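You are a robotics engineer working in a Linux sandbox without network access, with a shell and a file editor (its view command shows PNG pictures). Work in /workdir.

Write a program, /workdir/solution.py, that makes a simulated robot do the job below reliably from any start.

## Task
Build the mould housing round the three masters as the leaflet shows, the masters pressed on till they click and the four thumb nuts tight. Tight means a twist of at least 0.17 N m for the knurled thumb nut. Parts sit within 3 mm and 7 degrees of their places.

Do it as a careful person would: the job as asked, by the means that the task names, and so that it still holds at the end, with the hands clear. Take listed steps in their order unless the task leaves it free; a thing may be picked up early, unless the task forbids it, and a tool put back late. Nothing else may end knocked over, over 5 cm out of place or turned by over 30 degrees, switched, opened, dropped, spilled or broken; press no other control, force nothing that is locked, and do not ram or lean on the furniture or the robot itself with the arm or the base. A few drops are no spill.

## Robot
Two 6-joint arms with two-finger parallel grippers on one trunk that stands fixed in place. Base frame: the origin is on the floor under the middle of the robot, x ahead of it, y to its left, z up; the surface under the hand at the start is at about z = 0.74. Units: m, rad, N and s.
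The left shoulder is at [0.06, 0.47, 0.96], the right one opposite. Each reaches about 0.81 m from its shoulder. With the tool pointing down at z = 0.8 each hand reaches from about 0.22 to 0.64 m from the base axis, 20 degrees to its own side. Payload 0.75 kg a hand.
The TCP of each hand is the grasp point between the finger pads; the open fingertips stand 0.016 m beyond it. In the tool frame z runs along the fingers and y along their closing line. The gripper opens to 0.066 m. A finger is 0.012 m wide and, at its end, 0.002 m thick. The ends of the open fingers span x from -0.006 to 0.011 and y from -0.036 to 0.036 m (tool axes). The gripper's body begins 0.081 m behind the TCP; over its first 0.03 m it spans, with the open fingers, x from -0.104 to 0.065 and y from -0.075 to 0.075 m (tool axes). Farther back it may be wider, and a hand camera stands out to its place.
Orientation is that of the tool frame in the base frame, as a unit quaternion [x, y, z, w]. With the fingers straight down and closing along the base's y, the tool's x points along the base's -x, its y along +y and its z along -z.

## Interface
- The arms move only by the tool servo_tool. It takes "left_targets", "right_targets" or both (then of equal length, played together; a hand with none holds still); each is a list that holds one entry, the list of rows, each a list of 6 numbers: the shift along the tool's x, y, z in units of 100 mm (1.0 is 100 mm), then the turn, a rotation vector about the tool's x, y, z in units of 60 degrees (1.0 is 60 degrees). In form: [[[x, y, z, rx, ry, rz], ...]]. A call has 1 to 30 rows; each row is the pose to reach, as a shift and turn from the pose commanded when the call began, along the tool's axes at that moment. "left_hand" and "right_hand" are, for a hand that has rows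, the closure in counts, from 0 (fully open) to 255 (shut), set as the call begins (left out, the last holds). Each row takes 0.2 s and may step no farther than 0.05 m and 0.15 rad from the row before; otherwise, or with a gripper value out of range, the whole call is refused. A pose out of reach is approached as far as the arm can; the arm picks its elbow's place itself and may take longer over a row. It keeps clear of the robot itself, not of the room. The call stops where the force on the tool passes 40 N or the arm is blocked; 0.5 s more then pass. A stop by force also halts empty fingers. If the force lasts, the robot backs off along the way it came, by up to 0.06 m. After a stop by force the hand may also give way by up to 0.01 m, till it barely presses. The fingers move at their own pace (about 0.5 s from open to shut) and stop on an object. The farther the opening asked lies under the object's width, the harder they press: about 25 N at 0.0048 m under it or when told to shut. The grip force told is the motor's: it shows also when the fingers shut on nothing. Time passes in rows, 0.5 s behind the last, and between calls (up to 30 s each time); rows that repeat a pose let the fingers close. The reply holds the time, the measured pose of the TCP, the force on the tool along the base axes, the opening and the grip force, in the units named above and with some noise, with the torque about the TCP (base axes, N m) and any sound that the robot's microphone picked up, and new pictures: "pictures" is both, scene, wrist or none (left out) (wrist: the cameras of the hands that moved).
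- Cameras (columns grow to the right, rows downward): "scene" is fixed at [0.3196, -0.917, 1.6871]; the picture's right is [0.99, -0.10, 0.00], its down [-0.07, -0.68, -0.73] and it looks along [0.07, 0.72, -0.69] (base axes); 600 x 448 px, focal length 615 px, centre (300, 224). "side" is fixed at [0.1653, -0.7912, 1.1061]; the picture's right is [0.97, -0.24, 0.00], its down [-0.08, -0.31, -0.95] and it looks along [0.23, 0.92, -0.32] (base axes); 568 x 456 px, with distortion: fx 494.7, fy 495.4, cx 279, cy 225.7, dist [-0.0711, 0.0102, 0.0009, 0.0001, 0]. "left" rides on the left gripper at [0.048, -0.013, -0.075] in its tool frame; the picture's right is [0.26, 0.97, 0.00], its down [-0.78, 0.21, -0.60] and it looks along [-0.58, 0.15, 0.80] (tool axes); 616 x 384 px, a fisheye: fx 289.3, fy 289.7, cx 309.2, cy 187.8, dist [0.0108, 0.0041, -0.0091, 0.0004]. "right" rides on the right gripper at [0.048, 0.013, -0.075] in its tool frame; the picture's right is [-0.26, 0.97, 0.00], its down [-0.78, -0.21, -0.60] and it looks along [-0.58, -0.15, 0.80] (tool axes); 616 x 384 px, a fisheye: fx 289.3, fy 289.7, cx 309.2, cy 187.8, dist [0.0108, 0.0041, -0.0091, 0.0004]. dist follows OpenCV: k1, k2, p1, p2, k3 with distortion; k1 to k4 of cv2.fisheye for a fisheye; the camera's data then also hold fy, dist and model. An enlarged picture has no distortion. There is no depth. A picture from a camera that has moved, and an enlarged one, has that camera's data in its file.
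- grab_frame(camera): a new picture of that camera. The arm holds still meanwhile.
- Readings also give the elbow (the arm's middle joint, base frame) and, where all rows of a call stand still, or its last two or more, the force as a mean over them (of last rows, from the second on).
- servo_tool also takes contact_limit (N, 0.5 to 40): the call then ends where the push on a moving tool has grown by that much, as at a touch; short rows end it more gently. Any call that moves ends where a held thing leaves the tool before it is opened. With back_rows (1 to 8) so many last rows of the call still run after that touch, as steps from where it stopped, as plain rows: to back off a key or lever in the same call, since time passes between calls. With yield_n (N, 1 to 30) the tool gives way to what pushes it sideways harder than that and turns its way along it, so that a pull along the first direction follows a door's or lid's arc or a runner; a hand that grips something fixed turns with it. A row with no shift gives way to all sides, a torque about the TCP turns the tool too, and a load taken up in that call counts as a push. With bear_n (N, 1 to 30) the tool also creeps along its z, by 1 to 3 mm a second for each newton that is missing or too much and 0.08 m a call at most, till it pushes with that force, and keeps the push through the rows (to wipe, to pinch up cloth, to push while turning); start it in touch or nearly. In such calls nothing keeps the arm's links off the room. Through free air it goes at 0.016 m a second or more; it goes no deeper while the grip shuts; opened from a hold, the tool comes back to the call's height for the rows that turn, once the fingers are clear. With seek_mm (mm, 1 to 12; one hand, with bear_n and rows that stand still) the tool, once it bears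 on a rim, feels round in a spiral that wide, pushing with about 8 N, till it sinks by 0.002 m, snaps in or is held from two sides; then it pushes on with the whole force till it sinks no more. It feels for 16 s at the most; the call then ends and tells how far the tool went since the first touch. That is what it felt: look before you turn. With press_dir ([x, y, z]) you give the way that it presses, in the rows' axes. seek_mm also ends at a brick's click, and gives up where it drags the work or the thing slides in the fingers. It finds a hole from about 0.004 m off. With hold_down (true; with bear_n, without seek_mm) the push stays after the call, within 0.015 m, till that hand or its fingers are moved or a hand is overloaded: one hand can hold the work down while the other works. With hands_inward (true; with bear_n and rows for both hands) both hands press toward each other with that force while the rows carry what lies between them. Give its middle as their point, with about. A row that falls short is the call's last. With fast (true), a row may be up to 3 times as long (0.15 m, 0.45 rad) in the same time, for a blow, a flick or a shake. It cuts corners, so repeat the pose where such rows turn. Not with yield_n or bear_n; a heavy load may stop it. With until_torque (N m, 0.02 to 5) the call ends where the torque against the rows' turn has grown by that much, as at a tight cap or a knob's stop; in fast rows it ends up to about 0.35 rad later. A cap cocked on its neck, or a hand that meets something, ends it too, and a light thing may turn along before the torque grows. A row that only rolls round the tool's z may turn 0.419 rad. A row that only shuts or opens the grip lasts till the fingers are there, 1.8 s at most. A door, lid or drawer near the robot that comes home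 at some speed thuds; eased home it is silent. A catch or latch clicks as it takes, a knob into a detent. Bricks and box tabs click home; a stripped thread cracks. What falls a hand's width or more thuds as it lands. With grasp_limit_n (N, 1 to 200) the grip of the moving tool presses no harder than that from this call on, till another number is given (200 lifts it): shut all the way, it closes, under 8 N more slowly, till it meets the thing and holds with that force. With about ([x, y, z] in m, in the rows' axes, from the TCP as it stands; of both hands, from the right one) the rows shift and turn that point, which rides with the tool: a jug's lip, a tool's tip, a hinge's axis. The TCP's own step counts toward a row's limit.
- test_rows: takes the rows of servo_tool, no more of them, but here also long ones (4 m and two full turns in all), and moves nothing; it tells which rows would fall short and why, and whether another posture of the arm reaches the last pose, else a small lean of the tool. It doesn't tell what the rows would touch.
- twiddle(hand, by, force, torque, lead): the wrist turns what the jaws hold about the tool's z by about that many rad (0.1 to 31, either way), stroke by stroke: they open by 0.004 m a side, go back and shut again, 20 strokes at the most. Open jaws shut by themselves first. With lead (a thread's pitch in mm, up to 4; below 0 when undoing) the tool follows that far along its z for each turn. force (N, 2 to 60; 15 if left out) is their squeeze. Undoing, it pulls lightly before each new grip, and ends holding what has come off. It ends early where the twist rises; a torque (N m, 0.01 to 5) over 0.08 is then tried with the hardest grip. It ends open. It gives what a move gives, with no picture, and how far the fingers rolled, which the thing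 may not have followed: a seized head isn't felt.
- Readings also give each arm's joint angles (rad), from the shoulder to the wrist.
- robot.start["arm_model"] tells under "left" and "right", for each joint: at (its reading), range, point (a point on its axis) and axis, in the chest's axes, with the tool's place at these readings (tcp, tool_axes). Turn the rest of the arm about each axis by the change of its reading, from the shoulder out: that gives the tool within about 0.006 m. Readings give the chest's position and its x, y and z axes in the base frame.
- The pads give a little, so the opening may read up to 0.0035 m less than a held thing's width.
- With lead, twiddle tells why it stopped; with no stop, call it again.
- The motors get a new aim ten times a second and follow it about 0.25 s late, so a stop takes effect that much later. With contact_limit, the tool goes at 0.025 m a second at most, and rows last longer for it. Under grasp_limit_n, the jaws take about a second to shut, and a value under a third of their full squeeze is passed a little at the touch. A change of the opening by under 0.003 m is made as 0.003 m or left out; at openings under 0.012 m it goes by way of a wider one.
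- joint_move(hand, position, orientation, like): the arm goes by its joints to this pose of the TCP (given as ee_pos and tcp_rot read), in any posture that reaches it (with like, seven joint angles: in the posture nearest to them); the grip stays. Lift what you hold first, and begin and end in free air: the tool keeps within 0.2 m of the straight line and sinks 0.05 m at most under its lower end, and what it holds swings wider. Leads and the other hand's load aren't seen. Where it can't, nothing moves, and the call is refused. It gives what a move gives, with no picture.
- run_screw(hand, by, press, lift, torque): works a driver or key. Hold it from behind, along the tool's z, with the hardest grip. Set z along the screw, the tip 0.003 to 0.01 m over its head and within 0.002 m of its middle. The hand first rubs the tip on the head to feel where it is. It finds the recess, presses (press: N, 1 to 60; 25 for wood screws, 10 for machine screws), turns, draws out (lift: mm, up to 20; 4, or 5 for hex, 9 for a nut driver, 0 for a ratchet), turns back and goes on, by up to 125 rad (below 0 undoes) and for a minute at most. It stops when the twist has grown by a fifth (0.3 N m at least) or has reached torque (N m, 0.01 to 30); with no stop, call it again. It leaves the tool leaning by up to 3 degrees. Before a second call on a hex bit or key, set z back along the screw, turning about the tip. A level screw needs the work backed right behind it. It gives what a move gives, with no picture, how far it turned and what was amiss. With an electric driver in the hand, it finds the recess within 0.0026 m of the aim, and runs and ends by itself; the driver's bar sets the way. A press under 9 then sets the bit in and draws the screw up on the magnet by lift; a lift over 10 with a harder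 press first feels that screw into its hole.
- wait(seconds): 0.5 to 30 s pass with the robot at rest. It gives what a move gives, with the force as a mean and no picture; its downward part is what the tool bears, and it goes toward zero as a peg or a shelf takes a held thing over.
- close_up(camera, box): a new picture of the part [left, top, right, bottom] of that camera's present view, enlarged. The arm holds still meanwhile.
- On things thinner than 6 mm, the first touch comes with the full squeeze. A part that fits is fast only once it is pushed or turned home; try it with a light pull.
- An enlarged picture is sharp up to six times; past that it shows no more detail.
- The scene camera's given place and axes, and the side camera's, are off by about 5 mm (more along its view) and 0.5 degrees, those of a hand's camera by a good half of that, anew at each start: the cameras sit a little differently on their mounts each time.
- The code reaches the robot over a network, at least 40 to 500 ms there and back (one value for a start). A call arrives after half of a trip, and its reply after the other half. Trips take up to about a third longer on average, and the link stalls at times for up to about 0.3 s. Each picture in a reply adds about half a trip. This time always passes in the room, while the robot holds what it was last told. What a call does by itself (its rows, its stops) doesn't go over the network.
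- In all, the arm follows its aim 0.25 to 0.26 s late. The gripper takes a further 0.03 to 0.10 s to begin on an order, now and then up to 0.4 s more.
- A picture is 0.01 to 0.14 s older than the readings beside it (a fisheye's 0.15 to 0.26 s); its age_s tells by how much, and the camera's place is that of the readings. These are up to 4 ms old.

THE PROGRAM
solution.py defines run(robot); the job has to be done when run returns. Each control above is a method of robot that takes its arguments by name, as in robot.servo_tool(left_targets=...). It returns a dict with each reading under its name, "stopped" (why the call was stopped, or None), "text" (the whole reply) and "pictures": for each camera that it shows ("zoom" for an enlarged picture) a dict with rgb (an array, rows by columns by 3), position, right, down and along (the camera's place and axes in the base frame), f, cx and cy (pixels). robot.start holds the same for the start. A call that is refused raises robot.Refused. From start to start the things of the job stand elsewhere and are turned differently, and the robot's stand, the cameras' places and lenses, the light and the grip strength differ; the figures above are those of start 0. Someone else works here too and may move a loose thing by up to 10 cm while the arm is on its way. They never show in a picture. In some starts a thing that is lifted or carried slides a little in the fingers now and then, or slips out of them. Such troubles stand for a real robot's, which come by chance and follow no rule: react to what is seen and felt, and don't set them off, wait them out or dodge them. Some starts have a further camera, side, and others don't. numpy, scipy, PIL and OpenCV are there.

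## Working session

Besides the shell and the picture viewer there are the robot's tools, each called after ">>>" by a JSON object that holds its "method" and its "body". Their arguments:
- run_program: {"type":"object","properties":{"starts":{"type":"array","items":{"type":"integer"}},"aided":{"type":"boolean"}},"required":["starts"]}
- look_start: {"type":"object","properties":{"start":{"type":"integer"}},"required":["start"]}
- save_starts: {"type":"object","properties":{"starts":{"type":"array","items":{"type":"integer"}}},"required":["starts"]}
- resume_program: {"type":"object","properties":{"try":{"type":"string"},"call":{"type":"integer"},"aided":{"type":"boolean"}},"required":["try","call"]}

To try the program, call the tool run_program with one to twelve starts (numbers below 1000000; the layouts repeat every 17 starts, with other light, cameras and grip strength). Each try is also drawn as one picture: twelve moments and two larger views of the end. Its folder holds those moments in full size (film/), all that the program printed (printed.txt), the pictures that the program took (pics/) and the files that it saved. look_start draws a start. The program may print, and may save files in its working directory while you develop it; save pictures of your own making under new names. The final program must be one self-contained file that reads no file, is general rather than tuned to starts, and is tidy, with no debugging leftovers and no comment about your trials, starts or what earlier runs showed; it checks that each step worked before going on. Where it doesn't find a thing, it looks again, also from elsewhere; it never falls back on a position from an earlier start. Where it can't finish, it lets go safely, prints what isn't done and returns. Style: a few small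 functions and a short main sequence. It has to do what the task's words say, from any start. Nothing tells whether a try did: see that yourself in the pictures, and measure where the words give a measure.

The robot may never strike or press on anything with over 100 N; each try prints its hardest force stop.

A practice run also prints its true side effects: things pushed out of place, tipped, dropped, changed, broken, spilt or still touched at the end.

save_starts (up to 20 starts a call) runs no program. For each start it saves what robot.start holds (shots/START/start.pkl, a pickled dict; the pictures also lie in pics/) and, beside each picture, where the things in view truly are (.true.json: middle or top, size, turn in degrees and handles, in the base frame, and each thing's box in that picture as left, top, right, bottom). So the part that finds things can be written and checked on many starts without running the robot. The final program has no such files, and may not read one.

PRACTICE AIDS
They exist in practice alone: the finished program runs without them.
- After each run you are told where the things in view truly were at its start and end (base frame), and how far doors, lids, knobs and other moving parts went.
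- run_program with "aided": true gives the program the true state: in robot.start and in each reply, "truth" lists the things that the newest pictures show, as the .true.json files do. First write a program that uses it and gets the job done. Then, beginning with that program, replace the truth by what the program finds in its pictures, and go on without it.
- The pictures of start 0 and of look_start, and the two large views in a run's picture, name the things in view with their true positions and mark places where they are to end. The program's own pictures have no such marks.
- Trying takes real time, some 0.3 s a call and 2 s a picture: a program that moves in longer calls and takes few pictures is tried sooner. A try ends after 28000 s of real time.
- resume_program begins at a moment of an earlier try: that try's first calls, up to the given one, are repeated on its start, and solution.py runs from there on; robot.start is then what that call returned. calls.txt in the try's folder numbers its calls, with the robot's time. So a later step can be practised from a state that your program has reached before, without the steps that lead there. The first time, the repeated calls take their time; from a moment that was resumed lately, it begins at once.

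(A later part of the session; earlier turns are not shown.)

```bash
cd /workdir; cat src/c_vision.py src/d_arm.py
```

```text
# ---------------------------------------------------------------- pictures

class View:
    """A picture and its camera; T takes the camera's axes (right, down, along) to the base frame."""

    def __init__(self, picture):
        self.rgb = picture["rgb"]
        axes = np.c_[picture["right"], picture["down"], picture["along"]]
        self.T = pose(picture["position"], Rotation.from_matrix(axes).as_matrix())
        self.focal = np.array([picture["f"], picture.get("fy", picture["f"])])
        self.centre = np.array([picture["cx"], picture["cy"]]) - 0.5
        self.fisheye = picture.get("model") == "fisheye"
        self.dist = picture.get("dist", np.zeros(4))
        self.size = np.array(self.rgb.shape[1::-1])
        self.screens, self.slopes = [], {}

    def bend(self, a):
        k = self.dist
        if self.fisheye:
            return a * (1 + a ** 2 * (k[0] + a ** 2 * (k[1] + a ** 2 * (k[2] + a ** 2 * k[3]))))
        return a * (1 + a ** 2 * (k[0] + a ** 2 * k[1]))

    def project(self, points):
        """Pixels of points given in the camera's axes."""
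        off = np.maximum(np.hypot(points[..., 0], points[..., 1]), 1e-9)
        if self.fisheye:
            a = np.minimum(np.arctan2(off, points[..., 2]), 1.4)
        else:
            a = np.minimum(off / np.maximum(points[..., 2], 1e-6), 1.7)
        return points[..., :2] * (self.bend(a) / off)[..., None] * self.focal + self.centre

    def pixels(self, points):
        return self.project(apply(inv(self.T), points))

    def rays(self, pixels):
        """Directions in the base frame in which these pixels look."""
        flat = (np.asarray(pixels, float) - self.centre) / self.focal
        bent = np.maximum(np.linalg.norm(flat, axis=-1, keepdims=True), 1e-9)
        a = bent
        for _ in range(5):
            a = a + bent - self.bend(a)
        a = a if self.fisheye else np.arctan(a)
        return np.concatenate([flat / bent * np.sin(a), np.cos(a)], -1) @ self.T[:3, :3].T

    def ground(self, pixels, height):
        """Where the pixels' rays meet a level plane."""
        rays = self.rays(pixels)
        return self.T[:3, 3] + rays * (height - self.T[2, 3]) / np.minimum(rays[..., 2:], -1e-3)

    def inside(self, pixels, margin=3):
        return ((pixels > margin) & (pixels < self.size - 1 - margin)).all(-1)

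    def sample(self, pixels, image=None):
        image = self.rgb if image is None else image
        grid = np.asarray(pixels, np.float32).reshape(len(pixels), -1, 2)
        colours = cv2.remap(image, grid, None, cv2.INTER_LINEAR, borderMode=cv2.BORDER_REPLICATE)
        return colours.reshape(pixels.shape[:-1] + image.shape[2:]).astype(np.float32)

    def shows(self, grid, screens=()):
        """Where a fine grid of points is not hidden."""
        coarse = grid[1::3, 1::3]
        seen = self.clear(coarse.reshape(-1, 3), screens, 3 * MM).reshape(coarse.shape[:2]).astype(np.uint8)
        return cv2.resize(seen, grid.shape[1::-1], interpolation=cv2.INTER_NEAREST) > 0

    def slope(self, tone, blur):
        """The gradient of a tone's level, or of the brightness."""
        if (tone, blur) not in self.slopes:
            blurred = cv2.GaussianBlur(self.rgb.astype(np.float32), (0, 0), 0.7 * blur)
            level = tone_level(blurred, TONES[tone]) if tone else blurred.mean(2)
            self.slopes[tone, blur] = np.dstack(np.gradient(level)[::-1]) * blur
        return self.slopes[tone, blur]

    def clear(self, points, screens=(), grow=1.0 * MM):
        """Which points of the base frame are in the picture and not behind one of the screens."""
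        seen = self.inside(self.pixels(points))
        for shape, T in list(screens) + self.screens:
            back = inv(T)
            seen[seen] = ~shape.hides(apply(back, self.T[:3, 3]), apply(back, points[seen]), grow)
        return seen


def tone_level(colours, tone):
    """How much of a tone the colours have, on about the scale of the grey levels."""
    r, g, b = np.moveaxis(colours, -1, 0)
    light = 40 + (r + g + b) / 3
    if tone == "white":
        return np.minimum(np.minimum(r, g), b)
    if tone == "black":
        return -1.5 * np.maximum(np.maximum(r, g), b)
    excess = {"red": r - np.maximum(g, b), "orange": r - b, "purple": (r + b) / 2 - g,
              "brass": (r + g) / 2 - b, "blue": b - r}[tone]
    return 120 * excess / light


def visible_edges(view, shape, T, screens=(), limit=500):
    """The shape's edge points that show in the view, their pixels and their outward normals there."""
    edges, eye = shape.edges, apply(inv(T), view.T[:3, 3])
    sight = unit(eye - edges["at"])
    a, b = (sight * edges["face"]).sum(1), (sight * edges["other"]).sum(1)
    outline = (a > 0) != (b > 0)
    shows = np.choose(edges["kind"], [outline, (a > 0) | (b > 0), a > 0.1])
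    shows &= np.abs((sight * edges["along"]).sum(1)) < 0.97
    edges, outline = edges[shows], outline[shows]
    shows = view.clear(apply(T, edges["at"]), screens)
    shows[shows] = ~shape.hides(eye, edges["at"][shows], -0.15 * MM)
    keep = np.flatnonzero(shows)[::int(shows.sum() // limit) + 1]
    edges = edges[keep]
    edges["tone"][~outline[keep] & (edges["kind"] == CREASE) & (edges["tone"] != 1)] = 0
    local = inv(view.T) @ T
    at = view.project(apply(local, edges["at"]))
    normal = unit(view.project(apply(local, edges["at"] + 0.1 * MM * edges["along"])) - at) @ [[0, -1], [1, 0]]
    outward = np.where((edges["kind"] == MARK)[:, None] | (edges["tone"] == 1)[:, None],
                       edges["other"], edges["face"] + edges["other"])
    outward = view.project(apply(local, edges["at"] + 0.1 * MM * outward)) - at
    return edges, at, normal * np.where((outward * normal).sum(1) < 0, -1, 1)[:, None]


def edge_strength(view, edges, at, normal, reach):
    """Contrast across each edge point, for every pixel from -reach to reach along its normal."""
    steps = np.arange(-reach - 1, reach + 2)
    line = at[:, None] + steps[:, None] * normal[:, None]
    side = normal[:, None, ::-1] * [1, -1]
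    colours = sum(view.sample(line + k * side) for k in (-1.5, 0, 1.5)) / 3
    strength = np.linalg.norm(colours[:, 2:] - colours[:, :-2], axis=2) / np.sqrt(3)
    for tone in set(edges["tone"]) - {0}:
        mine = edges["tone"] == tone
        level = tone_level(colours[mine], TONES[tone])
        strength[mine] = np.maximum(level[:, :-2] - level[:, 2:], 0)
    return strength * view.inside(line[:, 1:-1], 1)


def edge_peaks(strength, count=4):
    """Offsets and weights of the strongest steps in each row."""
    left, mid, right = strength[:, :-2], strength[:, 1:-1], strength[:, 2:]
    height = np.where((mid > left) & (mid >= right) & (mid > 4), mid, 0)
    offset = np.arange(mid.shape[1]) - mid.shape[1] // 2 + 0.5 * (right - left) / np.maximum(2 * mid - left - right, 1e-3)
    best = np.argsort(-height, 1)[:, :count]
    height = np.take_along_axis(height, best, 1)
    return np.take_along_axis(offset, best, 1), height ** 2 / (height ** 2 + 15 ** 2)


def edge_rates(view, T, points, normal):
    """How far the edge points move along their normals for each small motion of the pose."""
    local = inv(view.T) @ T
    at = view.project(apply(local, points))
    moves = [np.broadcast_to(axis, points.shape) for axis in np.eye(3)] + [np.cross(axis, points) for axis in np.eye(3)]
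    moved = view.project(apply(local, points + 1e-5 * np.array(moves)))
    return ((moved - at) * normal).sum(2).T / 1e-5


class Fit:
    """A pose found in pictures: support is the share of the edge points that were seen where expected."""

    def __init__(self, T, support=0.0, count=0, information=None):
        self.T, self.support, self.count, self.information = T, support, count, information


def fit_pose(views, shape, T, spread, screens=(), reaches=(14, 7, 4)):
    """Refine a shape's pose on its edges; spread is the doubt (6 x 6 covariance) in its own axes."""
    prior, expected = np.linalg.inv(spread), T
    for reach in reaches:
        rates, offsets, weights = [], [], []
        for view in views:
            edges, at, normal = visible_edges(view, shape, T, screens)
            if len(edges):
                offset, weight = edge_peaks(edge_strength(view, edges, at, normal, reach))
                rates.append(edge_rates(view, T, edges["at"], normal))
                offsets.append(offset)
                weights.append(weight)
        if sum(map(len, rates)) < 12:
            return Fit(expected, information=prior)
        rates, offsets, weights = map(np.concatenate, (rates, offsets, weights))
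        drift, step = to_vector(inv(expected) @ T), np.zeros(6)
        for width in np.geomspace(reach / 2.5, max(reach / 8, 0.6), 7):
            miss = offsets - (rates @ step)[:, None]
            share = weights * np.exp(-0.5 * (miss / width) ** 2)
            share /= share.sum(1, keepdims=True) + 0.1
            trust = share.sum(1) / (2.5 * width) ** 2
            information = rates.T @ (rates * trust[:, None])
            pull = rates.T @ (share * offsets).sum(1) / (2.5 * width) ** 2
            step = np.linalg.solve(information + prior, pull - prior @ drift)
        T = T @ from_vector(step)
    support = (weights * np.exp(-0.5 * (offsets - (rates @ step)[:, None]) ** 2)).max(1).mean()
    return Fit(T, support, len(rates), information)


def slid(views, shape, T, slides, blur, screens=()):
    """How well a shape's edges match after the best of some shifts, and its pose then."""
    score, count = np.zeros(len(slides)), 20
    for view in views:
        edges, at, normal = visible_edges(view, shape, T, screens, 150)
        offsets = view.pixels(T[:3, 3] + slides) - view.pixels(T[:3, 3])
        count += len(edges)
        for tone in set(edges["tone"]):
            mine = edges["tone"] == tone
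            pixels = at[mine] + offsets[:, None]
            fall = -(view.sample(pixels, view.slope(tone, blur)) * normal[mine]).sum(2)
            score += (np.clip(fall if tone else 0.6 * abs(fall), 0, 20 if tone else 10) * view.inside(pixels)).sum(1)
    return score.max() / count, pose(slides[score.argmax()]) @ T


def nudged(view, shape, guesses, reach):
    """The guess whose edges match best when it is slid across the picture by up to reach pixels."""
    stride, middle = max(reach // 18, 2), guesses[0][:3, 3]
    rays = view.rays(view.pixels(middle) + np.mgrid[-reach:reach + 1:stride, -reach:reach + 1:stride].reshape(2, -1).T)
    slides = view.T[:3, 3] + rays * np.linalg.norm(middle - view.T[:3, 3]) - middle
    return best_of(slid([view], shape, T, slides, stride) for T in guesses)[1]


# ---------------------------------------------------------------- arms

UPPER_ARM, ELBOW_OFFSET, FOREARM, HAND = 0.3, 0.05955, 0.3, 0.19975
JOINT_LOW = np.array([-2.9, -1.7, 0.33, -2.7, 0.2, -2.95])
JOINT_HIGH = np.array([2.9, 1.2, 3.0, 2.7, 2.12, 2.95])
FRICTION = np.array([[4, 2, 9, 3, 3, 4], [0, 22, 0, 0, 0, 0]]) * 1e-3
WEIGHT = np.array([[0, 2, -6, 0, -2, 0], [0, -52, 0, 0, 0, 0]]) * 1e-3
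STIFFNESS = np.array([43, 265, 227, 10.4, 37, 10.4])
OPENING = 66 * MM


def forward(shoulder, q):
    """Tool pose at these six joint angles."""
    q = np.moveaxis(q, -1, 0)
    elbow = pose(shoulder) @ rot_z(q[0]) @ rot_y(q[1]) @ shift(ELBOW_OFFSET, 0, UPPER_ARM)
    wrist = elbow @ rot_y(q[2]) @ rot_z(q[3]) @ shift(z=FOREARM)
    return wrist @ rot_y(q[4]) @ rot_z(q[5]) @ shift(z=HAND)


def backward(shoulder, T):
    """Joint angles for a tool pose, with the elbow up."""
    x, y, z = np.moveaxis(T[..., :3, 3] - HAND * T[..., :3, 2] - shoulder, -1, 0)
    upper, slant = np.hypot(ELBOW_OFFSET, UPPER_ARM), np.arctan2(ELBOW_OFFSET, UPPER_ARM)
    bend = np.arccos(np.clip((x * x + y * y + z * z - upper ** 2 - FOREARM ** 2) / (2 * upper * FOREARM), -1, 1))
    waist = np.arctan2(y, x)
    lift = np.arctan2(np.hypot(x, y), z) - np.arctan2(FOREARM * np.sin(bend), upper + FOREARM * np.cos(bend)) - slant
    R = inv(rot_z(waist) @ rot_y(lift + bend + slant)) @ T
    return np.stack([waist, lift, bend + slant, np.arctan2(R[..., 1, 2], R[..., 0, 2]),
                     np.arccos(np.clip(R[..., 2, 2], -1, 1)), np.arctan2(R[..., 2, 1], -R[..., 2, 0])], -1)


def corrected(shoulder, T, errors):
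    """Where the tool truly is at a reading, given the errors of the joints' zeros and of the shoulder's place."""
    return forward(shoulder + errors[6:], backward(shoulder, T) + errors[:6])


def hand_down(p, roll=0.0, lean=0.0, heading=0.0):
    """The tool pointing down, its camera toward the robot; then rolled, and leaned toward a heading."""
    return pose(p) @ rot_z(heading) @ rot_y(-lean) @ rot_z(roll - heading) @ rot_y(np.pi)


class Arm:
    """One arm. All poses are true ones: the readings and commands are corrected by the joints' offsets."""

    def __init__(self, robot, name):
        self.robot, self.name, self.reply = robot, name, robot.start
        self.side = 1 if name == "left" else -1
        self.shoulder = np.array([0.06, 0.47 * self.side, 0.96])
        self.errors, self.droop, self.held, self.hold, self.heard = np.zeros(9), np.zeros(6), None, None, ""
        self.aim, self.adrift = self.reading(), True
        self.lens = View(robot.start["pictures"][name])
        self.eye = inv(self.aim) @ self.lens.T

    def reading(self):
        turned = Rotation.from_quat(self.reply[self.name + "_tcp_rot"]).as_matrix()
        return pose(self.reply[self.name + "_ee_pos"], turned)

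    def corrected(self, T):
        return corrected(self.shoulder, T, self.errors)

    @property
    def tool(self):
        return self.corrected(self.reading())

    @property
    def target(self):
        return self.corrected(self.aim)

    @property
    def width(self):
        return self.reply[self.name + "_width"]

    @property
    def load(self):
        return self.reply[self.name + "_force"][2]

    @property
    def holding(self):
        return self.held is not None and self.width > 0.35 * self.held.kind.widths.min()

    @property
    def fingers(self):
        return finger_shape(round(self.width / 2 / MM))

    def joints(self, T):
        return backward(self.shoulder + self.errors[6:], T) - self.errors[:6]

    def slack(self, T):
        """How far the joints stay from their limits at these poses; below zero is out of reach."""
        q = self.joints(T)
        return np.minimum(q - JOINT_LOW, JOINT_HIGH - q).min(-1)

    def play(self, poses, opening=None, **options):
        """Command a run of poses, one for each row; tells whether it ran to its end."""
        if opening is not None:
            options[self.name + "_hand"] = int(round(255 * np.clip(1 - opening / OPENING, 0, 1)))
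        stops = np.r_[[self.aim], forward(self.shoulder, self.joints(np.reshape(poses, (-1, 4, 4))))]
        steps, angles = gap(stops[:-1], stops[1:])
        counts = np.maximum(steps / 0.048, angles / 0.145).astype(int) + 1
        aims = np.concatenate([between(a, b, np.arange(1, n + 1) / n) for a, b, n in zip(stops, stops[1:], counts)])
        for part in np.array_split(aims, (len(aims) + 29) // 30):
            rows = to_vector(inv(self.aim) @ part) / np.repeat([0.1, np.pi / 3], 3)
            self.take(self.robot.servo_tool(**{self.name + "_targets": [rows.tolist()]}, **options))
            if self.reply["stopped"]:
                self.aim, self.adrift = self.reading(), True
                return False
            self.aim = part[-1]
        return True

    def take(self, reply):
        self.reply = reply
        self.heard += " ".join(line for line in reply["text"].splitlines() if line.startswith("heard"))

    def drive(self, joints, opening=None, **options):
        return self.play(forward(self.shoulder + self.errors[6:], joints + self.errors[:6]), opening, **options)

    def follow(self, poses, opening=None, rest=1, free=True):
        """Go through poses, commanding each joint ahead by as much as friction and weight hold it back."""
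        q = self.joints(np.r_[[self.tool], poses])
        reach = np.hypot(*(poses[:, :3, 3] - HAND * poses[:, :3, 2] - self.shoulder)[:, :2].T)[:, None]
        friction, weight = (base + reach * rate for base, rate in (FRICTION, WEIGHT))
        sense = np.tanh(np.diff(q, axis=0) / 0.004)
        ahead = q[1:] + friction * sense + weight + self.droop
        done = self.drive(np.r_[ahead, ahead[[-1] * rest]], opening)
        if done and free and len(poses) > 4:
            self.droop += np.clip(q[-1] - self.joints(self.tool), -0.01, 0.01) * (0, 0.3, 0.3, 0, 0.2, 0)
        return done

    def rates(self, point):
        """How a point on the tool moves, and how the tool turns, for each joint."""
        tool = self.tool
        moved = forward(self.shoulder + self.errors[6:], self.joints(tool) + self.errors[:6] + 1e-6 * np.eye(6))
        return np.c_[apply(moved, point) - apply(tool, point), to_vector(moved @ inv(tool))[:, 3:]].T / 1e-6

    def grip(self, opening):
        return self.play(self.target, opening)

    def zero(self):
        """Make the commanded pose a known one."""
        turned = Rotation.from_matrix(self.aim[:3, :3]).as_quat()
        self.take(self.robot.joint_move(hand=self.name, position=self.aim[:3, 3].tolist(), orientation=turned.tolist(),
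                                        like=list(self.reply[self.name + "_joint angles"])))
        self.adrift = False

    def way(self, start, end, step=0.04, angle=0.13):
        """Poses along the even motion of all joints from one pose to another."""
        shoulder = self.shoulder + self.errors[6:]
        q = backward(shoulder, np.array([start, end]))
        count = 1
        while True:
            poses = forward(shoulder, np.linspace(q[0], q[1], count + 1))
            steps, angles = gap(poses[:-1], poses[1:])
            excess = max(steps.max() / step, angles.max() / angle)
            if excess <= 1:
                return poses[1:]
            count = int(np.ceil(count * excess))

    def view(self, picture):
        """A picture from this hand's camera, with the camera's true place and the fingers in front of it."""
        view = View(picture)
        view.read, view.T, view.screens = self.reading(), self.tool @ self.eye, [(self.fingers, self.tool)]
        return view

    def look(self, points=None, margin=12):
        """A picture, enlarged round the points if some are given."""
        if points is None:
            return self.view(self.robot.grab_frame(camera=self.name)["pictures"][self.name])
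        pixels = np.clip(self.lens.project(apply(inv(self.tool @ self.eye), points)), 0, self.lens.size)
        distance = np.linalg.norm(np.mean(points, 0) - (self.tool @ self.eye)[:3, 3])
        half = np.clip(max(np.ptp(pixels, axis=0).max() / 2 + margin, 13 / distance), 55, 170)
        middle = np.clip((pixels.min(0) + pixels.max(0)) / 2, half, self.lens.size - half)
        box = [int(edge) for edge in np.r_[middle - half, middle + half]]
        return self.view(self.robot.close_up(camera=self.name, box=box)["pictures"]["zoom"])
```

```bash
cd /workdir; cat src/e_calib.py src/f_scene.py src/g_bench.py
```

```text
# ---------------------------------------------------------------- calibration on the base plate

PLATE_HEIGHT = 0.763
BENCH_LOW, BENCH_HIGH = np.array([0.2, -0.45]), np.array([0.8, 0.6])


def spot_plate(view, grain=3 * MM):
    """A first guess at the plate: a white oblong with a red stripe, on green."""
    x, y = np.ix_(*(np.arange(low, high, grain) for low, high in zip(BENCH_LOW, BENCH_HIGH)))
    grid = np.stack(np.broadcast_arrays(x, y, PLATE_HEIGHT), -1)
    colours, seen = view.sample(view.pixels(grid)), view.shows(grid)
    r, g, b = np.moveaxis(colours, -1, 0)
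    green = g - (r + b) / 2 > 0.08 * (g + 40)
    red = tone_level(colours, "red") > 40
    white = (colours.min(2) > 0.6 * np.percentile(g[seen], 90)) & ~green
    maps = [np.float32(seen * (mask - 0.4)) for mask in (white, green, red)]
    offsets = np.mgrid[-45:46, -45:46].transpose(1, 2, 0) * grain / MM
    best = (-np.inf, None)
    for yaw in np.arange(0, 360, 6) * DEG:
        x, y = np.moveaxis(offsets @ rot_z(yaw)[:2, :2], -1, 0)
        outside = np.maximum(abs(x) - 67.5, abs(y) - 97.5)
        patches = [(outside < -3) & (outside > -22), (outside > 3) & (outside < 22), (abs(x + 62) < 5) & (abs(y) < 55)]
        score = sum(weight * cv2.filter2D(image, -1, np.float32(patch / patch.sum()))
                    for weight, image, patch in zip((1, 1, 0.7), maps, patches))
        if score.max() > best[0]:
            at = BENCH_LOW + np.array(np.unravel_index(score.argmax(), score.shape)) * grain
            best = score.max(), shift(*at, PLATE_HEIGHT) @ rot_z(yaw)
    return best[1]


def sight_plate(view, guess):
    """Fit the plate in a picture from a camera whose place is still some degrees off."""
    sight = guess[:3, 3] - view.T[:3, 3]
    guesses = [pose(sight * farther) @ about(guess[:3, 3], turn(unit(sight) * roll * DEG)) @ guess
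               for farther in (0, -0.05, 0.05) for roll in range(-8, 9, 2)]
    start = nudged(view, PLATE, guesses, int(0.14 * view.focal[0]))
    return fit_pose([view], PLATE, start, doubt(20, 8), reaches=(24, 14, 7, 4))


def fit_fingers(arm, views):
    """Find the camera's true place on the hand from how the fingers look."""
    for view in views:
        view.T, view.screens = arm.eye, []
    starts = [shift(z=z * MM) for z in (0, -4, 4, -8, 8)]
    fits = [fit_pose(views, arm.fingers, nudged(views[0], arm.fingers, [T], 40), doubt(4, 0.002), reaches=(14, 7, 4, 4))
            for T in starts]
    best = max(fits, key=lambda fit: fit.support)
    if best.support < 0.4:
        raise Trouble("the fingers are not seen")
    return inv(best.T) @ arm.eye


class Calibration:
    """The errors of both arms and the plate's pose, from sightings of the plate."""

    SPREAD = np.r_[np.full(6, 0.03), np.full(3, 1.5 * MM), 0.15 * MM, 0.15 * MM, 0.4 * MM, np.full(3, 0.004)]

    def __init__(self, arms, plate):
        self.arms, self.eyes = arms, [arm.eye for arm in arms]
        self.sightings = [[] for _ in arms]
        self.x = np.r_[plate[:3, 3], np.arctan2(plate[1, 0], plate[0, 0]), np.zeros(15 * len(arms))]

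    @property
    def plate(self):
        return pose(self.x[:3]) @ rot_z(self.x[3])

    @staticmethod
    def eye(first, errors):
        return about(FINGERTIP, from_vector(errors[9:])) @ first

    def add(self, arm, view, fit):
        seen = inv(view.T) @ fit.T
        spread = np.linalg.inv(fit.information + np.linalg.inv(doubt(20, 8))) + doubt(0.25, 0.07)
        self.sightings[self.arms.index(arm)].append((view.read, seen, np.linalg.cholesky(np.linalg.inv(spread)).T))

    def misses(self, x):
        plate, own = pose(x[:3]) @ rot_z(x[3]), x[4:].reshape(-1, 15)
        parts = [(own / self.SPREAD).ravel(), [(x[2] - PLATE_HEIGHT) / 0.005]]
        for arm, eye, errors, sightings in zip(self.arms, self.eyes, own, self.sightings):
            if sightings:
                read, seen, weight = map(np.array, zip(*sightings))
                camera = corrected(arm.shoulder, read, errors[:9]) @ self.eye(eye, errors)
                parts.append((weight @ to_vector(inv(plate) @ camera @ seen)[..., None]).ravel())
        return np.concatenate(parts)

    def solve(self, rounds=4):
        for softness in np.geomspace(30, 2.5, rounds):
            miss = self.misses(self.x)
            rates = np.array([self.misses(self.x + 1e-6 * step) - miss for step in np.eye(len(self.x))]).T / 1e-6
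            weight = 1 / np.hypot(1, miss / softness)
            self.x = self.x - np.linalg.solve(rates.T @ (rates * weight[:, None]), rates.T @ (miss * weight))
        for arm, eye, errors in zip(self.arms, self.eyes, self.x[4:].reshape(-1, 15)):
            arm.errors, arm.eye = errors[:9], self.eye(eye, errors)


# ---------------------------------------------------------------- the scene and what may hit what

BOARD, TABLE_EDGE, LEAFLET_EDGE = (-185, 115, 340), -225, 160
RACKS = [(SHORT_WALL, -85), (SHORT_WALL, -30), (LONG_WALL, 25), (LONG_WALL, 80)]
RACK_Y, FRAME_REST = -225, (40, 230)
HOMES = [(FRAME, shift(*np.array([*FRAME_REST, 3]) * MM))] + [(kind, shift(x * MM, RACK_Y * MM, 10 * MM)) for kind, x in RACKS]
TALLEST, LOOSE_TOP = 70 * MM, 48 * MM


def fittings_shape():
    """The wooden blocks that hold the walls and the rails under the frame, in the plate's axes."""
    blocks = [prism(oblong(4.7, 5.8), -BOARD_DEPTH, 0, (x + 7.2 * a, RACK_Y + 0.72 * b * kind.half[1] / MM))
              for kind, x in RACKS for a in (1, -1) for b in (1, -1)]
    rails = [prism(oblong(60, 6), -BOARD_DEPTH, 0, np.add(FRAME_REST, (0, y))) for y in (40, -40)]
    return Shape([], blocks + rails)


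FITTINGS = fittings_shape()


class Thing:
    def __init__(self, kind, T):
        self.kind, self.T, self.slot = kind, T, None

    @property
    def corners(self):
        return apply(self.T, self.kind.shape.corners)


def ground_height(x, y):
    """Height of the board or the table at places given in the plate's axes."""
    on_board = (x > BOARD[0] * MM) & (x < BOARD[1] * MM) & (abs(y) < BOARD[2] * MM)
    return -np.where(on_board, BOARD_DEPTH, TABLE_DEPTH) * MM


class Relief:
    """A height map of everything in the way, widened by each of a few margins."""

    LOW, SIZE, MARGINS = np.array([-0.45, -0.6]), (850, 1200), (1, 3, 7)

    def __init__(self, board, plate, things, leaflet_edge, blind):
        self.back = inv(board)
        x, y = np.ix_(*(low + np.arange(n) * MM for low, n in zip(self.LOW, self.SIZE)))
        self.heights = np.float32(ground_height(x, y))
        for shape, T in [(PLATE, plate), (FITTINGS, board)] + [(thing.kind.shape, thing.T) for thing in things]:
            self.stamp(apply(self.back @ T, shape.skin(0.7 * MM)))
        self.ground = self.heights.copy()
        if blind:
            self.heights[:] = TALLEST + 20 * MM
        self.heights = np.maximum(self.heights, np.float32(2.5 * (x - np.interp(y, *leaflet_edge)) - TABLE_DEPTH * MM))
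        discs = [cv2.getStructuringElement(cv2.MORPH_ELLIPSE, (2 * m + 1,) * 2) for m in self.MARGINS]
        self.maps = [cv2.dilate(self.heights, disc) for disc in discs]

    def cells(self, points):
        cells = ((points[..., :2] - self.LOW) / MM + 0.5).astype(np.int32)
        return np.clip(cells[..., 0], 0, self.SIZE[0] - 1), np.clip(cells[..., 1], 0, self.SIZE[1] - 1)

    def stamp(self, points):
        np.maximum.at(self.heights, self.cells(points), np.float32(points[:, 2]))

    def dropped(self, shape, T):
        """A pose moved up or down till the shape lies on what is under it."""
        points = apply(self.back @ T, shape.skin(3 * MM))
        return shift(z=np.sort(self.ground[self.cells(points)] - points[:, 2])[-4]) @ T

    def room(self, poses, points):
        """For each pose, with how many of the margins the points that ride on it stay clear."""
        levels, points = [np.zeros(0, int)], np.float32(points)
        for k in range(0, len(poses), 200):
            moved = apply(np.float32(self.back @ poses[k:k + 200]), points)
            which, low = np.nonzero((moved[..., 2] < TALLEST + 21 * MM) | (moved[..., 0] > LEAFLET_EDGE * MM))
            cells, height = self.cells(moved[which, low]), moved[which, low, 2]
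            levels.append(sum(np.bincount(which, height <= heights[cells], len(moved)) == 0 for heights in self.maps))
        return np.concatenate(levels)


@functools.cache
def hand_points(half_opening):
    """Points on the hand, those of the palm set out a little."""
    palm = [solid.skin(step * MM) for solid, step in zip(PALM.solids, (10, 8, 10, 30))]
    palm = [points + 3 * MM * unit(points - solid.middle) for points, solid in zip(palm, PALM.solids)]
    fingers = [solid.skin(step * MM) for solid, step in zip(finger_shape(half_opening).solids, (4, 8, 12) * 2)]
    return np.concatenate(fingers + palm)


# ---------------------------------------------------------------- moving about

class Bench:
    """The two arms and what is known of the things before them."""

    def __init__(self, robot):
        self.robot, self.arms = robot, [Arm(robot, name) for name in ("left", "right")]
        self.things, self.blind, self.calibration = [], True, None
        self.board = self.plate = shift(0.47, 0, PLATE_HEIGHT)

    def move_plate(self, T):
        for thing in self.things:
            if thing.slot is not None:
                thing.T = T @ inv(self.plate) @ thing.T
        self.plate = T

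    def other(self, arm):
        return self.arms[arm is self.arms[0]]

    def relief(self, *without):
        held = [arm.held for arm in self.arms]
        things = [thing for thing in self.things if thing not in without and thing not in held]
        return Relief(self.board, self.plate, things, self.leaflet_edge(), self.blind)

    def leaflet_edge(self):
        """How far the hands may go toward the leaflet, all along the board: farther where a part lies out there."""
        y = np.arange(-0.6, 0.6, 0.01)
        edge = np.full_like(y, LEAFLET_EDGE * MM)
        for thing in self.things:
            x, middle = apply(inv(self.board), thing.T[:3, 3])[:2]
            edge = np.maximum(edge, min(x + 0.035, 0.21) - 0.4 * np.maximum(abs(y - middle) - 0.03, 0))
        return y, edge


def screens(bench, T, thing=None):
    """What may hide a thing at a pose: the racks, other things close to it, and the fingers that hold it."""
    near = [t for t in bench.things if t is not thing and np.linalg.norm(t.T[:3, 3] - T[:3, 3]) < 0.13]
    hands = [(arm.fingers, arm.tool) for arm in bench.arms if thing and arm.held is thing]
    return [(t.kind.shape, t.T) for t in near] + [(FITTINGS, bench.board)] + hands


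def load_points(arm):
    points = hand_points(round(arm.width / 2 / MM))
    if arm.held is None:
        return points
    return np.r_[points, apply(arm.hold, arm.held.kind.shape.skin(4 * MM))]


def rest_pose(arm):
    return hand_down((0.22, 0.44 * arm.side, 1.0))


def raised(arm, T, height):
    """A pose this much higher, drawn in toward the shoulder as far as the arm's reach demands."""
    inward = unit((arm.shoulder - T[:3, 3]) * (1, 1, 0))
    poses = pose(height * UP + np.outer(np.arange(0, 0.1, 0.005), inward)) @ T
    return poses[np.argmax(arm.slack(poses) > 0.02)]


def route(bench, arm, goal):
    """A clear way to a pose: straight by the joints, or over the top."""
    relief, points, start = bench.relief(), load_points(arm), arm.tool
    best, far = (0, None), np.hypot(*(goal - start)[:2, 3]) > 0.04
    least = [max(bench.board[2, 3] + LOOSE_TOP - apply(T, points)[:, 2].min(), 0) * far for T in (start, goal)]
    for rise, drop in np.add(sorted(itertools.product((0, 0.03, 0.06, 0.1, 0.16), repeat=2), key=sum), least):
        stops = [start] + [raised(arm, T, h) for T, h in ((start, rise), (goal, drop)) if h] + [goal]
        fine = np.concatenate([arm.way(a, b, 8 * MM, 0.05) for a, b in zip(stops, stops[1:])])
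        room = relief.room(fine, points)
        inner = relief.room(shift(z=-10 * MM) @ fine, points)[4:-4]
        level = room.min() and room.min() + min(inner, default=3)
        if level > best[0]:
            best = level, stops
        if level >= min(room[0], room[-1]) + 3:
            break
    if not best[0]:
        raise Trouble("no clear way for the " + arm.name + " arm")
    return np.concatenate([arm.way(a, b) for a, b in zip(best[1], best[1][1:])])


def travel(bench, arm, goal, opening=None):
    if not arm.follow(route(bench, arm, goal), opening, 2):
        raise Trouble("the " + arm.name + " arm was stopped on its way")


def park(bench, arm):
    if gap(arm.tool, rest_pose(arm))[0] > 0.03:
        travel(bench, arm, rest_pose(arm))
    if arm.adrift:
        arm.zero()


def viewpoints(bench, arm, point, distances, leans=(0, 20, 40)):
    """Poses within reach and clear of everything in which the camera sees a point just past the fingertips."""
    heading = np.arctan2(*(point - arm.shoulder)[1::-1])
    poses = np.array([hand_down((0, 0, 0), heading + roll * DEG, lean * DEG, heading + side * DEG)
                      for roll in range(-150, 151, 30) for lean in leans for side in (-50, 0, 50)[lean == 0:3 - (lean == 0)]])
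    sight = unit(FINGERTIP - arm.eye[:3, 3])
    poses = np.concatenate([pose(point - apply(poses, arm.eye[:3, 3] + distance * sight)) @ poses for distance in distances])
    poses = poses[arm.slack(poses) > 0.08]
    return poses[bench.relief().room(shift(z=-10 * MM) @ poses, load_points(arm)) == 3]


def find_plate(bench, arm):
    """Look down from one place after another till the plate is seen, stripe and all."""
    for x, y, roll in [(0.3, 0.15, 0), (0.4, 0.2, -0.4), (0.28, 0.05, 0.3), (0.36, 0.33, -0.8), (0.42, 0.1, -1.2)]:
        T = hand_down((x, y * arm.side, 1.06), roll * arm.side, 0.15, -0.7 * arm.side)
        if arm.slack(T) < 0:
            continue
        travel(bench, arm, T)
        view = arm.look()
        guess = spot_plate(view)
        fits = [sight_plate(view, guess @ rot_z(half_turn)) for half_turn in (0, np.pi)]
        stripes = [apply(fit.T, np.linspace((-62.5, -50, 0), (-62.5, 50, 0), 21) * MM) for fit in fits]
        reds = [(view.clear(s) & (tone_level(view.sample(view.pixels(s)), "red") > 30)).sum() for s in stripes]
        if max(reds) > 7 and fits[np.argmax(reds)].support > 0.55:
            return fits[np.argmax(reds)].T
    raise Trouble("the base plate is not found")


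def calibrate(bench, arm, count=8):
    """Sight the plate from postures that differ as much as possible, and solve for the arm's errors."""
    poses = viewpoints(bench, arm, bench.plate[:3, 3], (0.21, 0.26), (0, 15, 30, 45))
    joints = arm.joints(poses) * (3, 3, 3, 2, 2, 1)
    chosen = [np.argmin(abs(joints[:, 5]))]
    while len(chosen) < count:
        chosen.append(np.linalg.norm(joints[:, None] - joints[chosen], axis=2).min(1).argmax())
    views = []
    for T in poses[sorted(chosen, key=lambda k: joints[k, 5])]:
        travel(bench, arm, T)
        views.append(arm.look(apply(arm.tool, arm.fingers.corners[arm.fingers.corners[:, 2] > 0]), 35))
    fits = [sight_plate(view, bench.plate) for view in views]
    good = [(view, fit) for view, fit in zip(views, fits) if fit.support > 0.55]
    if len(good) < count / 2 + 1:
        raise Trouble("the plate is seen too seldom to calibrate the " + arm.name + " arm")
    for view, fit in good:
        bench.calibration.add(arm, view, fit)
    bench.calibration.eyes[bench.arms.index(arm)] = fit_fingers(arm, views[::3])
    bench.calibration.solve()
    bench.board = bench.plate = bench.calibration.plate


def overview(bench, arm, x, y, distance=0.3):
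    """A wide picture round a place of the board, as much from above as the arm can."""
    poses = viewpoints(bench, arm, apply(bench.board, (x * MM, y * MM, -BOARD_DEPTH * MM)), (distance,), (0, 12, 24, 36))
    if not len(poses):
        return []
    cameras = poses @ arm.eye
    cost = 3 * cameras[:, 2, 2] + abs(cameras[:, 0, 0]) + 0.2 * abs(arm.joints(poses) - arm.joints(arm.tool)).max(1)
    travel(bench, arm, poses[cost.argmin()], OPENING)
    return [arm.look()]
```

```bash
cd /workdir; cat src/h_plan.py src/i_find.py
```

```text
# ---------------------------------------------------------------- choosing grasps and regrasps

REGRASP, SPARE = 4.0, 6 * MM


class Slot:
    """Where a part has to go, in the plate's axes; it begins to engage at entry above that."""

    def __init__(self, kind, x, y, z, entry, yaw=0):
        self.kind, self.T, self.entry = kind, shift(x * MM, y * MM, z * MM) @ rot_z(yaw * DEG), entry * MM
        self.thing, self.done = None, False


def strain(arm, relief, poses, widths, rise=30 * MM):
    """How awkward tool poses are for an arm; infinite where it cannot reach them or would touch something."""
    costs = np.full(poses.shape[:-2], np.inf)
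    halves = np.broadcast_to(np.round((widths / 2 + SPARE) / MM).astype(int), costs.shape)
    for half in np.unique(halves):
        fit = (halves == half) & (abs(poses[..., 2, 1]) < 0.2) & (poses[..., 2, 2] < -0.5)
        if fit.any():
            slack = np.minimum(arm.slack(poses[fit]), arm.slack(shift(z=rise) @ poses[fit]))
            fit[fit] = slack > 0.03
            room = relief.room(poses[fit], hand_points(int(half)))
            steep = np.maximum(poses[fit][:, 2, 2] + 0.7, 0)
            stretch = 0.25 / (arm.joints(poses[fit])[:, 2] - 0.2) ** 2
            costs[fit] = 0.05 / slack[slack > 0.03] + stretch + np.array([np.inf, 3, 0.7, 0])[room] + 8 * steep
    return costs


def free_spots(bench, relief, count=9):
    """Level places, well apart and far from everything, where a part may be put down."""
    x, y = np.mgrid[-165:100:10, -305:306:10].reshape(2, -1) * MM
    grid = np.ix_(*(low + np.arange(n) * MM for low, n in zip(relief.LOW, relief.SIZE)))
    free = cv2.distanceTransform(np.uint8(relief.heights < ground_height(*grid) + 2 * MM), cv2.DIST_L2, 3)
    places = np.c_[x, y, ground_height(x, y)]
    clearance = free[relief.cells(places)] * MM
    merit = np.where(clearance > 35 * MM, np.minimum(clearance, 0.06) - 0.08 * abs(y) - 0.2 * abs(x + 0.145), -np.inf)
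    spots = []
    while len(spots) < count and merit.max() > -np.inf:
        spots.append(places[merit.argmax()])
        merit[np.linalg.norm(places - spots[-1], axis=1) < 55 * MM] = -np.inf
    return bench.board @ pose(spots)


def stances(kind):
    """Ways to let a part go on the ground: its pose, the rest that it comes to, and how far it topples into that."""
    options = []
    for number, (tilt, spin) in enumerate(kind.stances):
        for topple in (0, kind.topple / 2, kind.topple) if tilt == 0 else (0,):
            for twist in {spin, kind.stances[-1][1]} if tilt == 0 else (spin,):
                for side in (1, -1) if tilt + topple else (1,):
                    T = kind.grounded(rot_y(side * (tilt + topple) * DEG) @ rot_z(twist * DEG))
                    for yaw in range(0, 360, 15):
                        rest = (yaw + 90 - 90 * side) % (360 // kind.flips) if tilt % 180 else (yaw + twist) % (360 // kind.spins)
                        options.append((rot_z(yaw * DEG) @ T, 24 * number + rest // 15, topple))
    return map(np.array, zip(*options))


@functools.cache
def hands_apart(kind):
    """For each grasp of one hand and each of the other (on each like of the part), whether both fit on it at once."""
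    second = (kind.likes[:, None] @ kind.grasps).reshape(-1, 4, 4)
    points = np.r_[PALM.skin(20 * MM), finger_shape(8).skin(9 * MM)]
    solids = PALM.solids + finger_shape(8).solids
    apart = np.zeros((len(kind.grasps), len(second)), bool)
    for k, first in enumerate(kind.grasps):
        wide = np.flatnonzero(second[:, :3, 2] @ first[:3, 2] < 0.2)
        moved = apply(inv(first) @ second[wide], points)
        apart[k, wide] = np.all([solid.distance(moved).min(1) > 12 * MM for solid in solids], 0)
    return apart.reshape(len(kind.grasps), len(kind.likes), -1)


class Plan:
    """The cheapest way to get a part into its slot, by way of the board or the other hand where need be."""

    def __init__(self, bench, thing, slot):
        self.bench, self.thing, self.slot, self.kind = bench, thing, slot, thing.kind
        self.relief = bench.relief(thing)
        self.seats = bench.plate @ slot.T @ self.kind.likes
        self.onward = np.array([self.seating(arm, self.kind.grasps, self.kind.widths).min(0) for arm in bench.arms])
        self.direct, self.stops = self.onward.copy(), None

    def seating(self, arm, grasps, widths):
        lean = np.arccos(np.clip(-grasps[:, 2, 2], -1, 1))
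        off_centre = np.hypot(*apply(grasps, PINCH)[:, :2].T)
        costs = strain(arm, self.relief, self.seats[:, None] @ grasps, widths - 3 * MM, self.slot.entry + 12 * MM)
        return costs + 4 * lean ** 2 + 20 * off_centre

    def add_stops(self):
        """Work out what it costs to go on from each place and rest on the board."""
        kind, spots = self.kind, free_spots(self.bench, self.relief)
        poses, rests, topples = stances(kind)
        self.stops = (spots[:, None] @ poses).reshape(-1, 4, 4)
        rests = (72 * np.arange(len(spots))[:, None] + rests).ravel()
        topples = np.tile(topples, len(spots))
        costs = np.array([strain(arm, self.relief, self.stops[:, None] @ kind.grasps, kind.widths) for arm in self.bench.arms])
        for _ in range(3):
            worth = np.full(rests.max() + 1, np.inf)
            np.minimum.at(worth, rests[topples == 0], (costs + self.onward[:, None]).min((0, 2))[topples == 0])
            self.worth = worth[rests] + REGRASP + topples / 20
            self.onward = np.minimum(self.direct, (costs + self.worth[:, None]).min(1))

    def meetings(self, giver, grasps):
        """For a wall in these grasps: the cheapest pose in the air to pass it on, and the other hand's grasp."""
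        kind, taker = self.kind, self.bench.other(giver)
        air = pose((0.34, 0, 0.93)) @ (rot_x(np.arange(24) * 15 * DEG) @ rot_z(np.array([0, np.pi]))[:, None]).reshape(-1, 4, 4)
        second = (kind.likes[:, None] @ kind.grasps).reshape(-1, 4, 4)
        costs = []
        for arm, held in ((giver, grasps), (taker, second)):
            poses = air[:, None] @ held
            slack = np.minimum(arm.slack(poses), arm.slack(poses @ shift(z=-50 * MM)))
            costs.append(np.where((slack > 0.1) & (poses[..., 2, 2] < 0.05), 0.2 / np.maximum(slack, 0.1), np.inf))
        nearest = np.add(*gap(grasps[:, None], kind.grasps) * np.array([30, 1])[:, None, None]).argmin(1)
        onward = np.tile(self.direct[self.bench.arms.index(taker)], len(kind.likes))
        taking = np.where(hands_apart(kind).reshape(len(kind.grasps), -1)[nearest], onward, np.inf)
        total = (costs[0].T[:, :, None] + costs[1] + taking[:, None]).reshape(len(grasps), -1)
        where, which = np.unravel_index(total.argmin(1), costs[1].shape)
        return total.min(1) + REGRASP, air[where], which

    def first_grasp(self):
        """Cost, arm, like of the part and number of the grasp with which to pick it up."""
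        kind = self.kind
        poses = (self.thing.T @ kind.likes)[:, None] @ kind.grasps
        costs = np.array([strain(arm, self.relief, poses, kind.widths) for arm in self.bench.arms])
        costs += 2 * (1 + poses[..., 2, 2])
        if (costs + self.onward[:, None]).min() > REGRASP + 2:
            if kind.topple:
                self.add_stops()
            elif kind.tone == "blue":
                self.onward = np.minimum(self.direct, [self.meetings(arm, kind.grasps)[0] for arm in self.bench.arms])
        total = costs + self.onward[:, None]
        side, like, number = np.unravel_index(total.argmin(), total.shape)
        return total.min(), self.bench.arms[side], like, number

    def next_move(self, arm):
        """What to do with the part as it truly sits in the hand: the kind of move and its goal."""
        grasp, width = inv(arm.hold)[None], np.array([arm.width + 1.5 * MM])
        costs = self.seating(arm, grasp, width)[:, 0]
        options = [(costs.min(), "seat", self.slot.T @ self.kind.likes[costs.argmin()])]
        if costs.min() > REGRASP and self.kind.topple:
            if self.stops is None:
                self.add_stops()
            costs = strain(arm, self.relief, self.stops @ grasp, width) + self.worth
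            options.append((costs.min(), "rest", self.stops[costs.argmin()]))
        elif costs.min() > REGRASP and self.kind.tone == "blue":
            costs, air, which = self.meetings(arm, grasp)
            options.append((costs[0], "pass", (air[0], *divmod(which[0], len(self.kind.grasps)))))
        cost, move, goal = min(options, key=lambda option: option[0])
        if cost == np.inf:
            raise Trouble("no way to go on with the " + self.kind.name)
        return move, goal


def leaflet():
    """All slots in the order of the leaflet's steps."""
    top = 48 - POCKET_DEPTH
    return ([Slot(kind, 0, y, kind.half[2] / MM + 0.5, PEG_TOP - 0.5) for kind, y in ((EGG, 40), (CRYSTAL, 0), (CONE, -40))]
            + [Slot(POST, x, y, top - 24, STUD_TOP + POCKET_DEPTH) for x, y in STUDS[::-1]]
            + [Slot(LONG_WALL, x, 0, 22, top) for x in (45, -45)]
            + [Slot(SHORT_WALL, 0, y, 22, top, 90) for y in (75, -75)]
            + [Slot(FRAME, 0, 0, top + 3, STUD_TOP - top)]
            + [Slot(NUT, x, y, STUD_TOP + 4.8, 1.7) for x, y in STUDS[::-1]])


# ---------------------------------------------------------------- finding the parts

HUES = {"orange": (27, 11, 0.55), "red": (-2, 15, 0.45), "purple": (271, 25, 0.3), "blue": (205, 20, 0.2), "brass": (52, 16, 0.1)}
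GRAIN, GOOD_MATCH, FAIR_MATCH, SURE_MATCH = 2 * MM, 0.35, 0.45, 0.53


def likeness(view, grid, grounds):
    """For each tone, where a grid looks like a part of it; grey parts are what differs from the ground round them."""
    bright = (view.rgb.min(2) > 0.8 * view.rgb.max(2)) & (view.rgb[..., 1] > 0.7 * np.percentile(view.rgb[..., 1], 98))
    white = np.median(view.rgb[bright], 0) if bright.sum() > 500 else np.full(3, 200)
    rgb = np.float32((view.sample(view.pixels(grid), cv2.GaussianBlur(view.rgb, (0, 0), 0.7)) + 1) / white)
    hue, saturation, value = cv2.split(cv2.cvtColor(rgb, cv2.COLOR_RGB2HSV))
    maps = {tone: (abs(wrap(hue - middle, 360)) < width) & (saturation > least) for tone, (middle, width, least) in HUES.items()}
    odd, level = np.zeros_like(hue), np.log(rgb)
    for ground in filter(np.any, grounds):
        plain = np.float32(ground & (np.linalg.norm(level - np.median(level[ground], 0), axis=2) < 0.5))[..., None]
        mean = cv2.blur(level * plain, (51, 51)) / (cv2.blur(plain, (51, 51))[..., None] + 1e-4)
        odd += ground * np.clip(np.linalg.norm(level - mean, axis=2) / 0.4, 0, 1)
    maps["any"] = odd * ((saturation < 0.3) | (abs(hue - 140) < 30)) * ~maps["brass"]
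    maps["black"] = (saturation < 0.25) & (value < 0.45)
    maps["brass"] = maps["brass"] + 0.2 * odd
    return {tone: np.float16(image) for tone, image in maps.items()}


class Survey:
    """Wide pictures laid over the ground, in which to look for loose parts."""

    def __init__(self, bench):
        self.bench, self.views, self.weights, self.maps = bench, [], [], []
        x, y = np.mgrid[TABLE_EDGE + 4:LEAFLET_EDGE + 15:GRAIN / MM, -500:500:GRAIN / MM]
        self.grid = apply(bench.board, np.dstack([x, y, np.full_like(x, -BOARD_DEPTH)]) * MM)
        outside = np.max([BOARD[0] - x, x - BOARD[1], abs(y) - BOARD[2]], 0)
        self.grounds = outside < -6, outside > 6

    def add(self, views):
        known = [(thing.kind.shape, thing.T) for thing in self.bench.things] + [(FITTINGS, self.bench.board)]
        for view in views:
            seen, distance = view.shows(self.grid, known), np.linalg.norm(self.grid - view.T[:3, 3], axis=2)
            self.views.append(view)
            self.weights.append(np.float32(seen * sum(self.grounds) * (0.3 / distance) ** 4))
            self.maps.append(likeness(view, self.grid, [seen & ground for ground in self.grounds]))

    def places(self, kind, count):
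        """The places that look most like a kind of part, leaving out what known things account for."""
        size, tried = kind.half[:2].max(), np.zeros(self.grid.shape[:2], bool)
        on_plate = (abs(apply(inv(self.bench.plate), self.grid)[..., :2]) < PLATE.corners.max(0)[:2] + 10 * MM).all(2)
        for _ in range(count):
            total = sum(weight * maps[kind.tone] for weight, maps in zip(self.weights, self.maps))
            total, weight = (cv2.GaussianBlur(a, (0, 0), 0.6 * size / GRAIN) for a in (total, sum(self.weights)))
            image = total / (weight + 0.2 + 0.2 * cv2.dilate(weight, np.ones((41, 41)))) * np.where(on_plate, 0.25, 1)
            place = self.grid[np.unravel_index(np.where(tried, -1, image).argmax(), image.shape)]
            tried |= np.linalg.norm(self.grid - place, axis=2) < max(size, 25 * MM)
            yield place

    def best_views(self, point, count=4):
        """The nearest views in which the fingers leave a point free."""
        points = point + block((-12, 12), (-12, 12), (0,))
        merit = [view.clear(points).mean() ** 2 / np.linalg.norm(point - view.T[:3, 3]) for view in self.views]
        return [self.views[k] for k in np.argsort(merit)[::-1][:count] if merit[k] > 0]

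    def fit(self, kind, T):
        """Refine a pose; one that is nearly level is made so, and counts a little more."""
        views, covers = self.best_views(T[:3, 3]), screens(self.bench, T)
        fit = fit_pose(views, kind.shape, T, doubt(3, 8), covers, (7, 4, 3))
        level = settled(self.bench, kind, fit.T)
        rise, tilt = gap(level, fit.T)
        if rise < 7 * MM and tilt * kind.half.max() < 3.7 * MM:
            fit.T = fit_pose(views, kind.shape, level, seen_from(level, doubt((3, 3, 0.05), (0.05, 0.05, 8))), covers, (4, 3)).T
            fit.support += 0.05
        return fit

    def examine(self, kind, place):
        """Try a kind of part in every way that it can lie at a place, and give the best fit."""
        views, relief, covers = self.best_views(place), self.bench.relief(), screens(self.bench, pose(place))
        slides = np.mgrid[-8:9, -8:9, 0:1].reshape(3, -1).T * max(2 * MM, kind.half.max() / 20)
        tries = [sorted((slid(views, kind.shape, relief.dropped(kind.shape, pose(place) @ T), slides, 2, covers) for T in lies),
                        key=lambda option: -option[0])[:2] for lies in kind.lies]
        tries = sorted(itertools.chain(*tries), key=lambda option: -option[0])[:5]
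        tries = [slid(views, kind.shape, relief.dropped(kind.shape, T), slides / 2, 1, covers)[1] for _, T in tries]
        return max((self.fit(kind, T) for T in tries), key=lambda fit: fit.support)

    def accept(self, kind, fit, least=SURE_MATCH):
        if fit.support < least or any(gap(thing.T, fit.T)[0] < 12 * MM for thing in self.bench.things):
            return False
        self.bench.things.append(Thing(kind, fit.T))
        for view, weight in zip(self.views, self.weights):
            weight *= view.shows(self.grid, [(kind.shape, fit.T)])
        return True

    def search(self, kind, hints, again):
        """Look for the missing parts of a kind; again gives more pictures of a doubtful place."""
        doubtful = []
        for place in itertools.chain(self.places(kind, missing(self.bench, kind) + 5), hints):
            if not missing(self.bench, kind):
                return
            fit = self.examine(kind, place)
            if not self.accept(kind, fit):
                doubtful.append((fit.support - 0.02 * len(doubtful), fit.T[:3, 3]))
        for _, place in sorted(doubtful, key=lambda option: -option[0]):
            if missing(self.bench, kind):
                self.add(again(place))
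                self.accept(kind, self.examine(kind, place), FAIR_MATCH)


def missing(bench, kind):
    return KIT[kind] - sum(thing.kind is kind for thing in bench.things)


def settled(bench, kind, T):
    """The level rest, on the plate, the board or the table, that is nearest to a pose."""
    ups = np.array([(T @ like)[:3, :3] @ rest[2, :3] for rest in kind.rests for like in kind.likes])
    T = about(T[:3, 3], swing(ups[ups[:, 2].argmax()], UP)) @ T
    drops = bench.board[2, 3] - np.array([0, BOARD_DEPTH, TABLE_DEPTH]) * MM - apply(T, kind.shape.corners)[:, 2].min()
    return shift(z=min(drops, key=abs)) @ T


def look_round(bench, point):
    """Wide pictures of a place from several sides."""
    x, y, _ = apply(inv(bench.board), point) / MM
    arm = bench.arms[int(point[1] < 0)]
    park(bench, bench.other(arm))
    return [view for dx, dy in ((-70, 0), (20, 60), (20, -60)) for view in overview(bench, arm, x + dx, y + dy, 0.22)]


def take_stock(bench):
    """Find every part that is not built in yet, first where it is expected and then anywhere."""
    expected = [(t.kind, t.T) for t in bench.things if t.slot is None] or [(kind, bench.board @ T) for kind, T in HOMES]
    survey, views = Survey(bench), []
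    for arm in sorted(bench.arms, key=lambda arm: -gap(arm.tool, rest_pose(arm))[0]):
        for x, y in [(-130, 70), (-130, 290), (-60, 400), (130, 300), (130, 100), (0, 100)]:
            views += overview(bench, arm, x, y * arm.side)
        park(bench, arm)
    bench.things, bench.blind = [t for t in bench.things if t.slot is not None], False
    survey.add(views)
    gone = [(kind, T) for kind, T in expected if not survey.accept(kind, survey.fit(kind, T), FAIR_MATCH)]
    for kind in KIT:
        survey.search(kind, [T[:3, 3] for other, T in gone if other is kind], functools.partial(look_round, bench))
    debug_stock(bench, survey)
```

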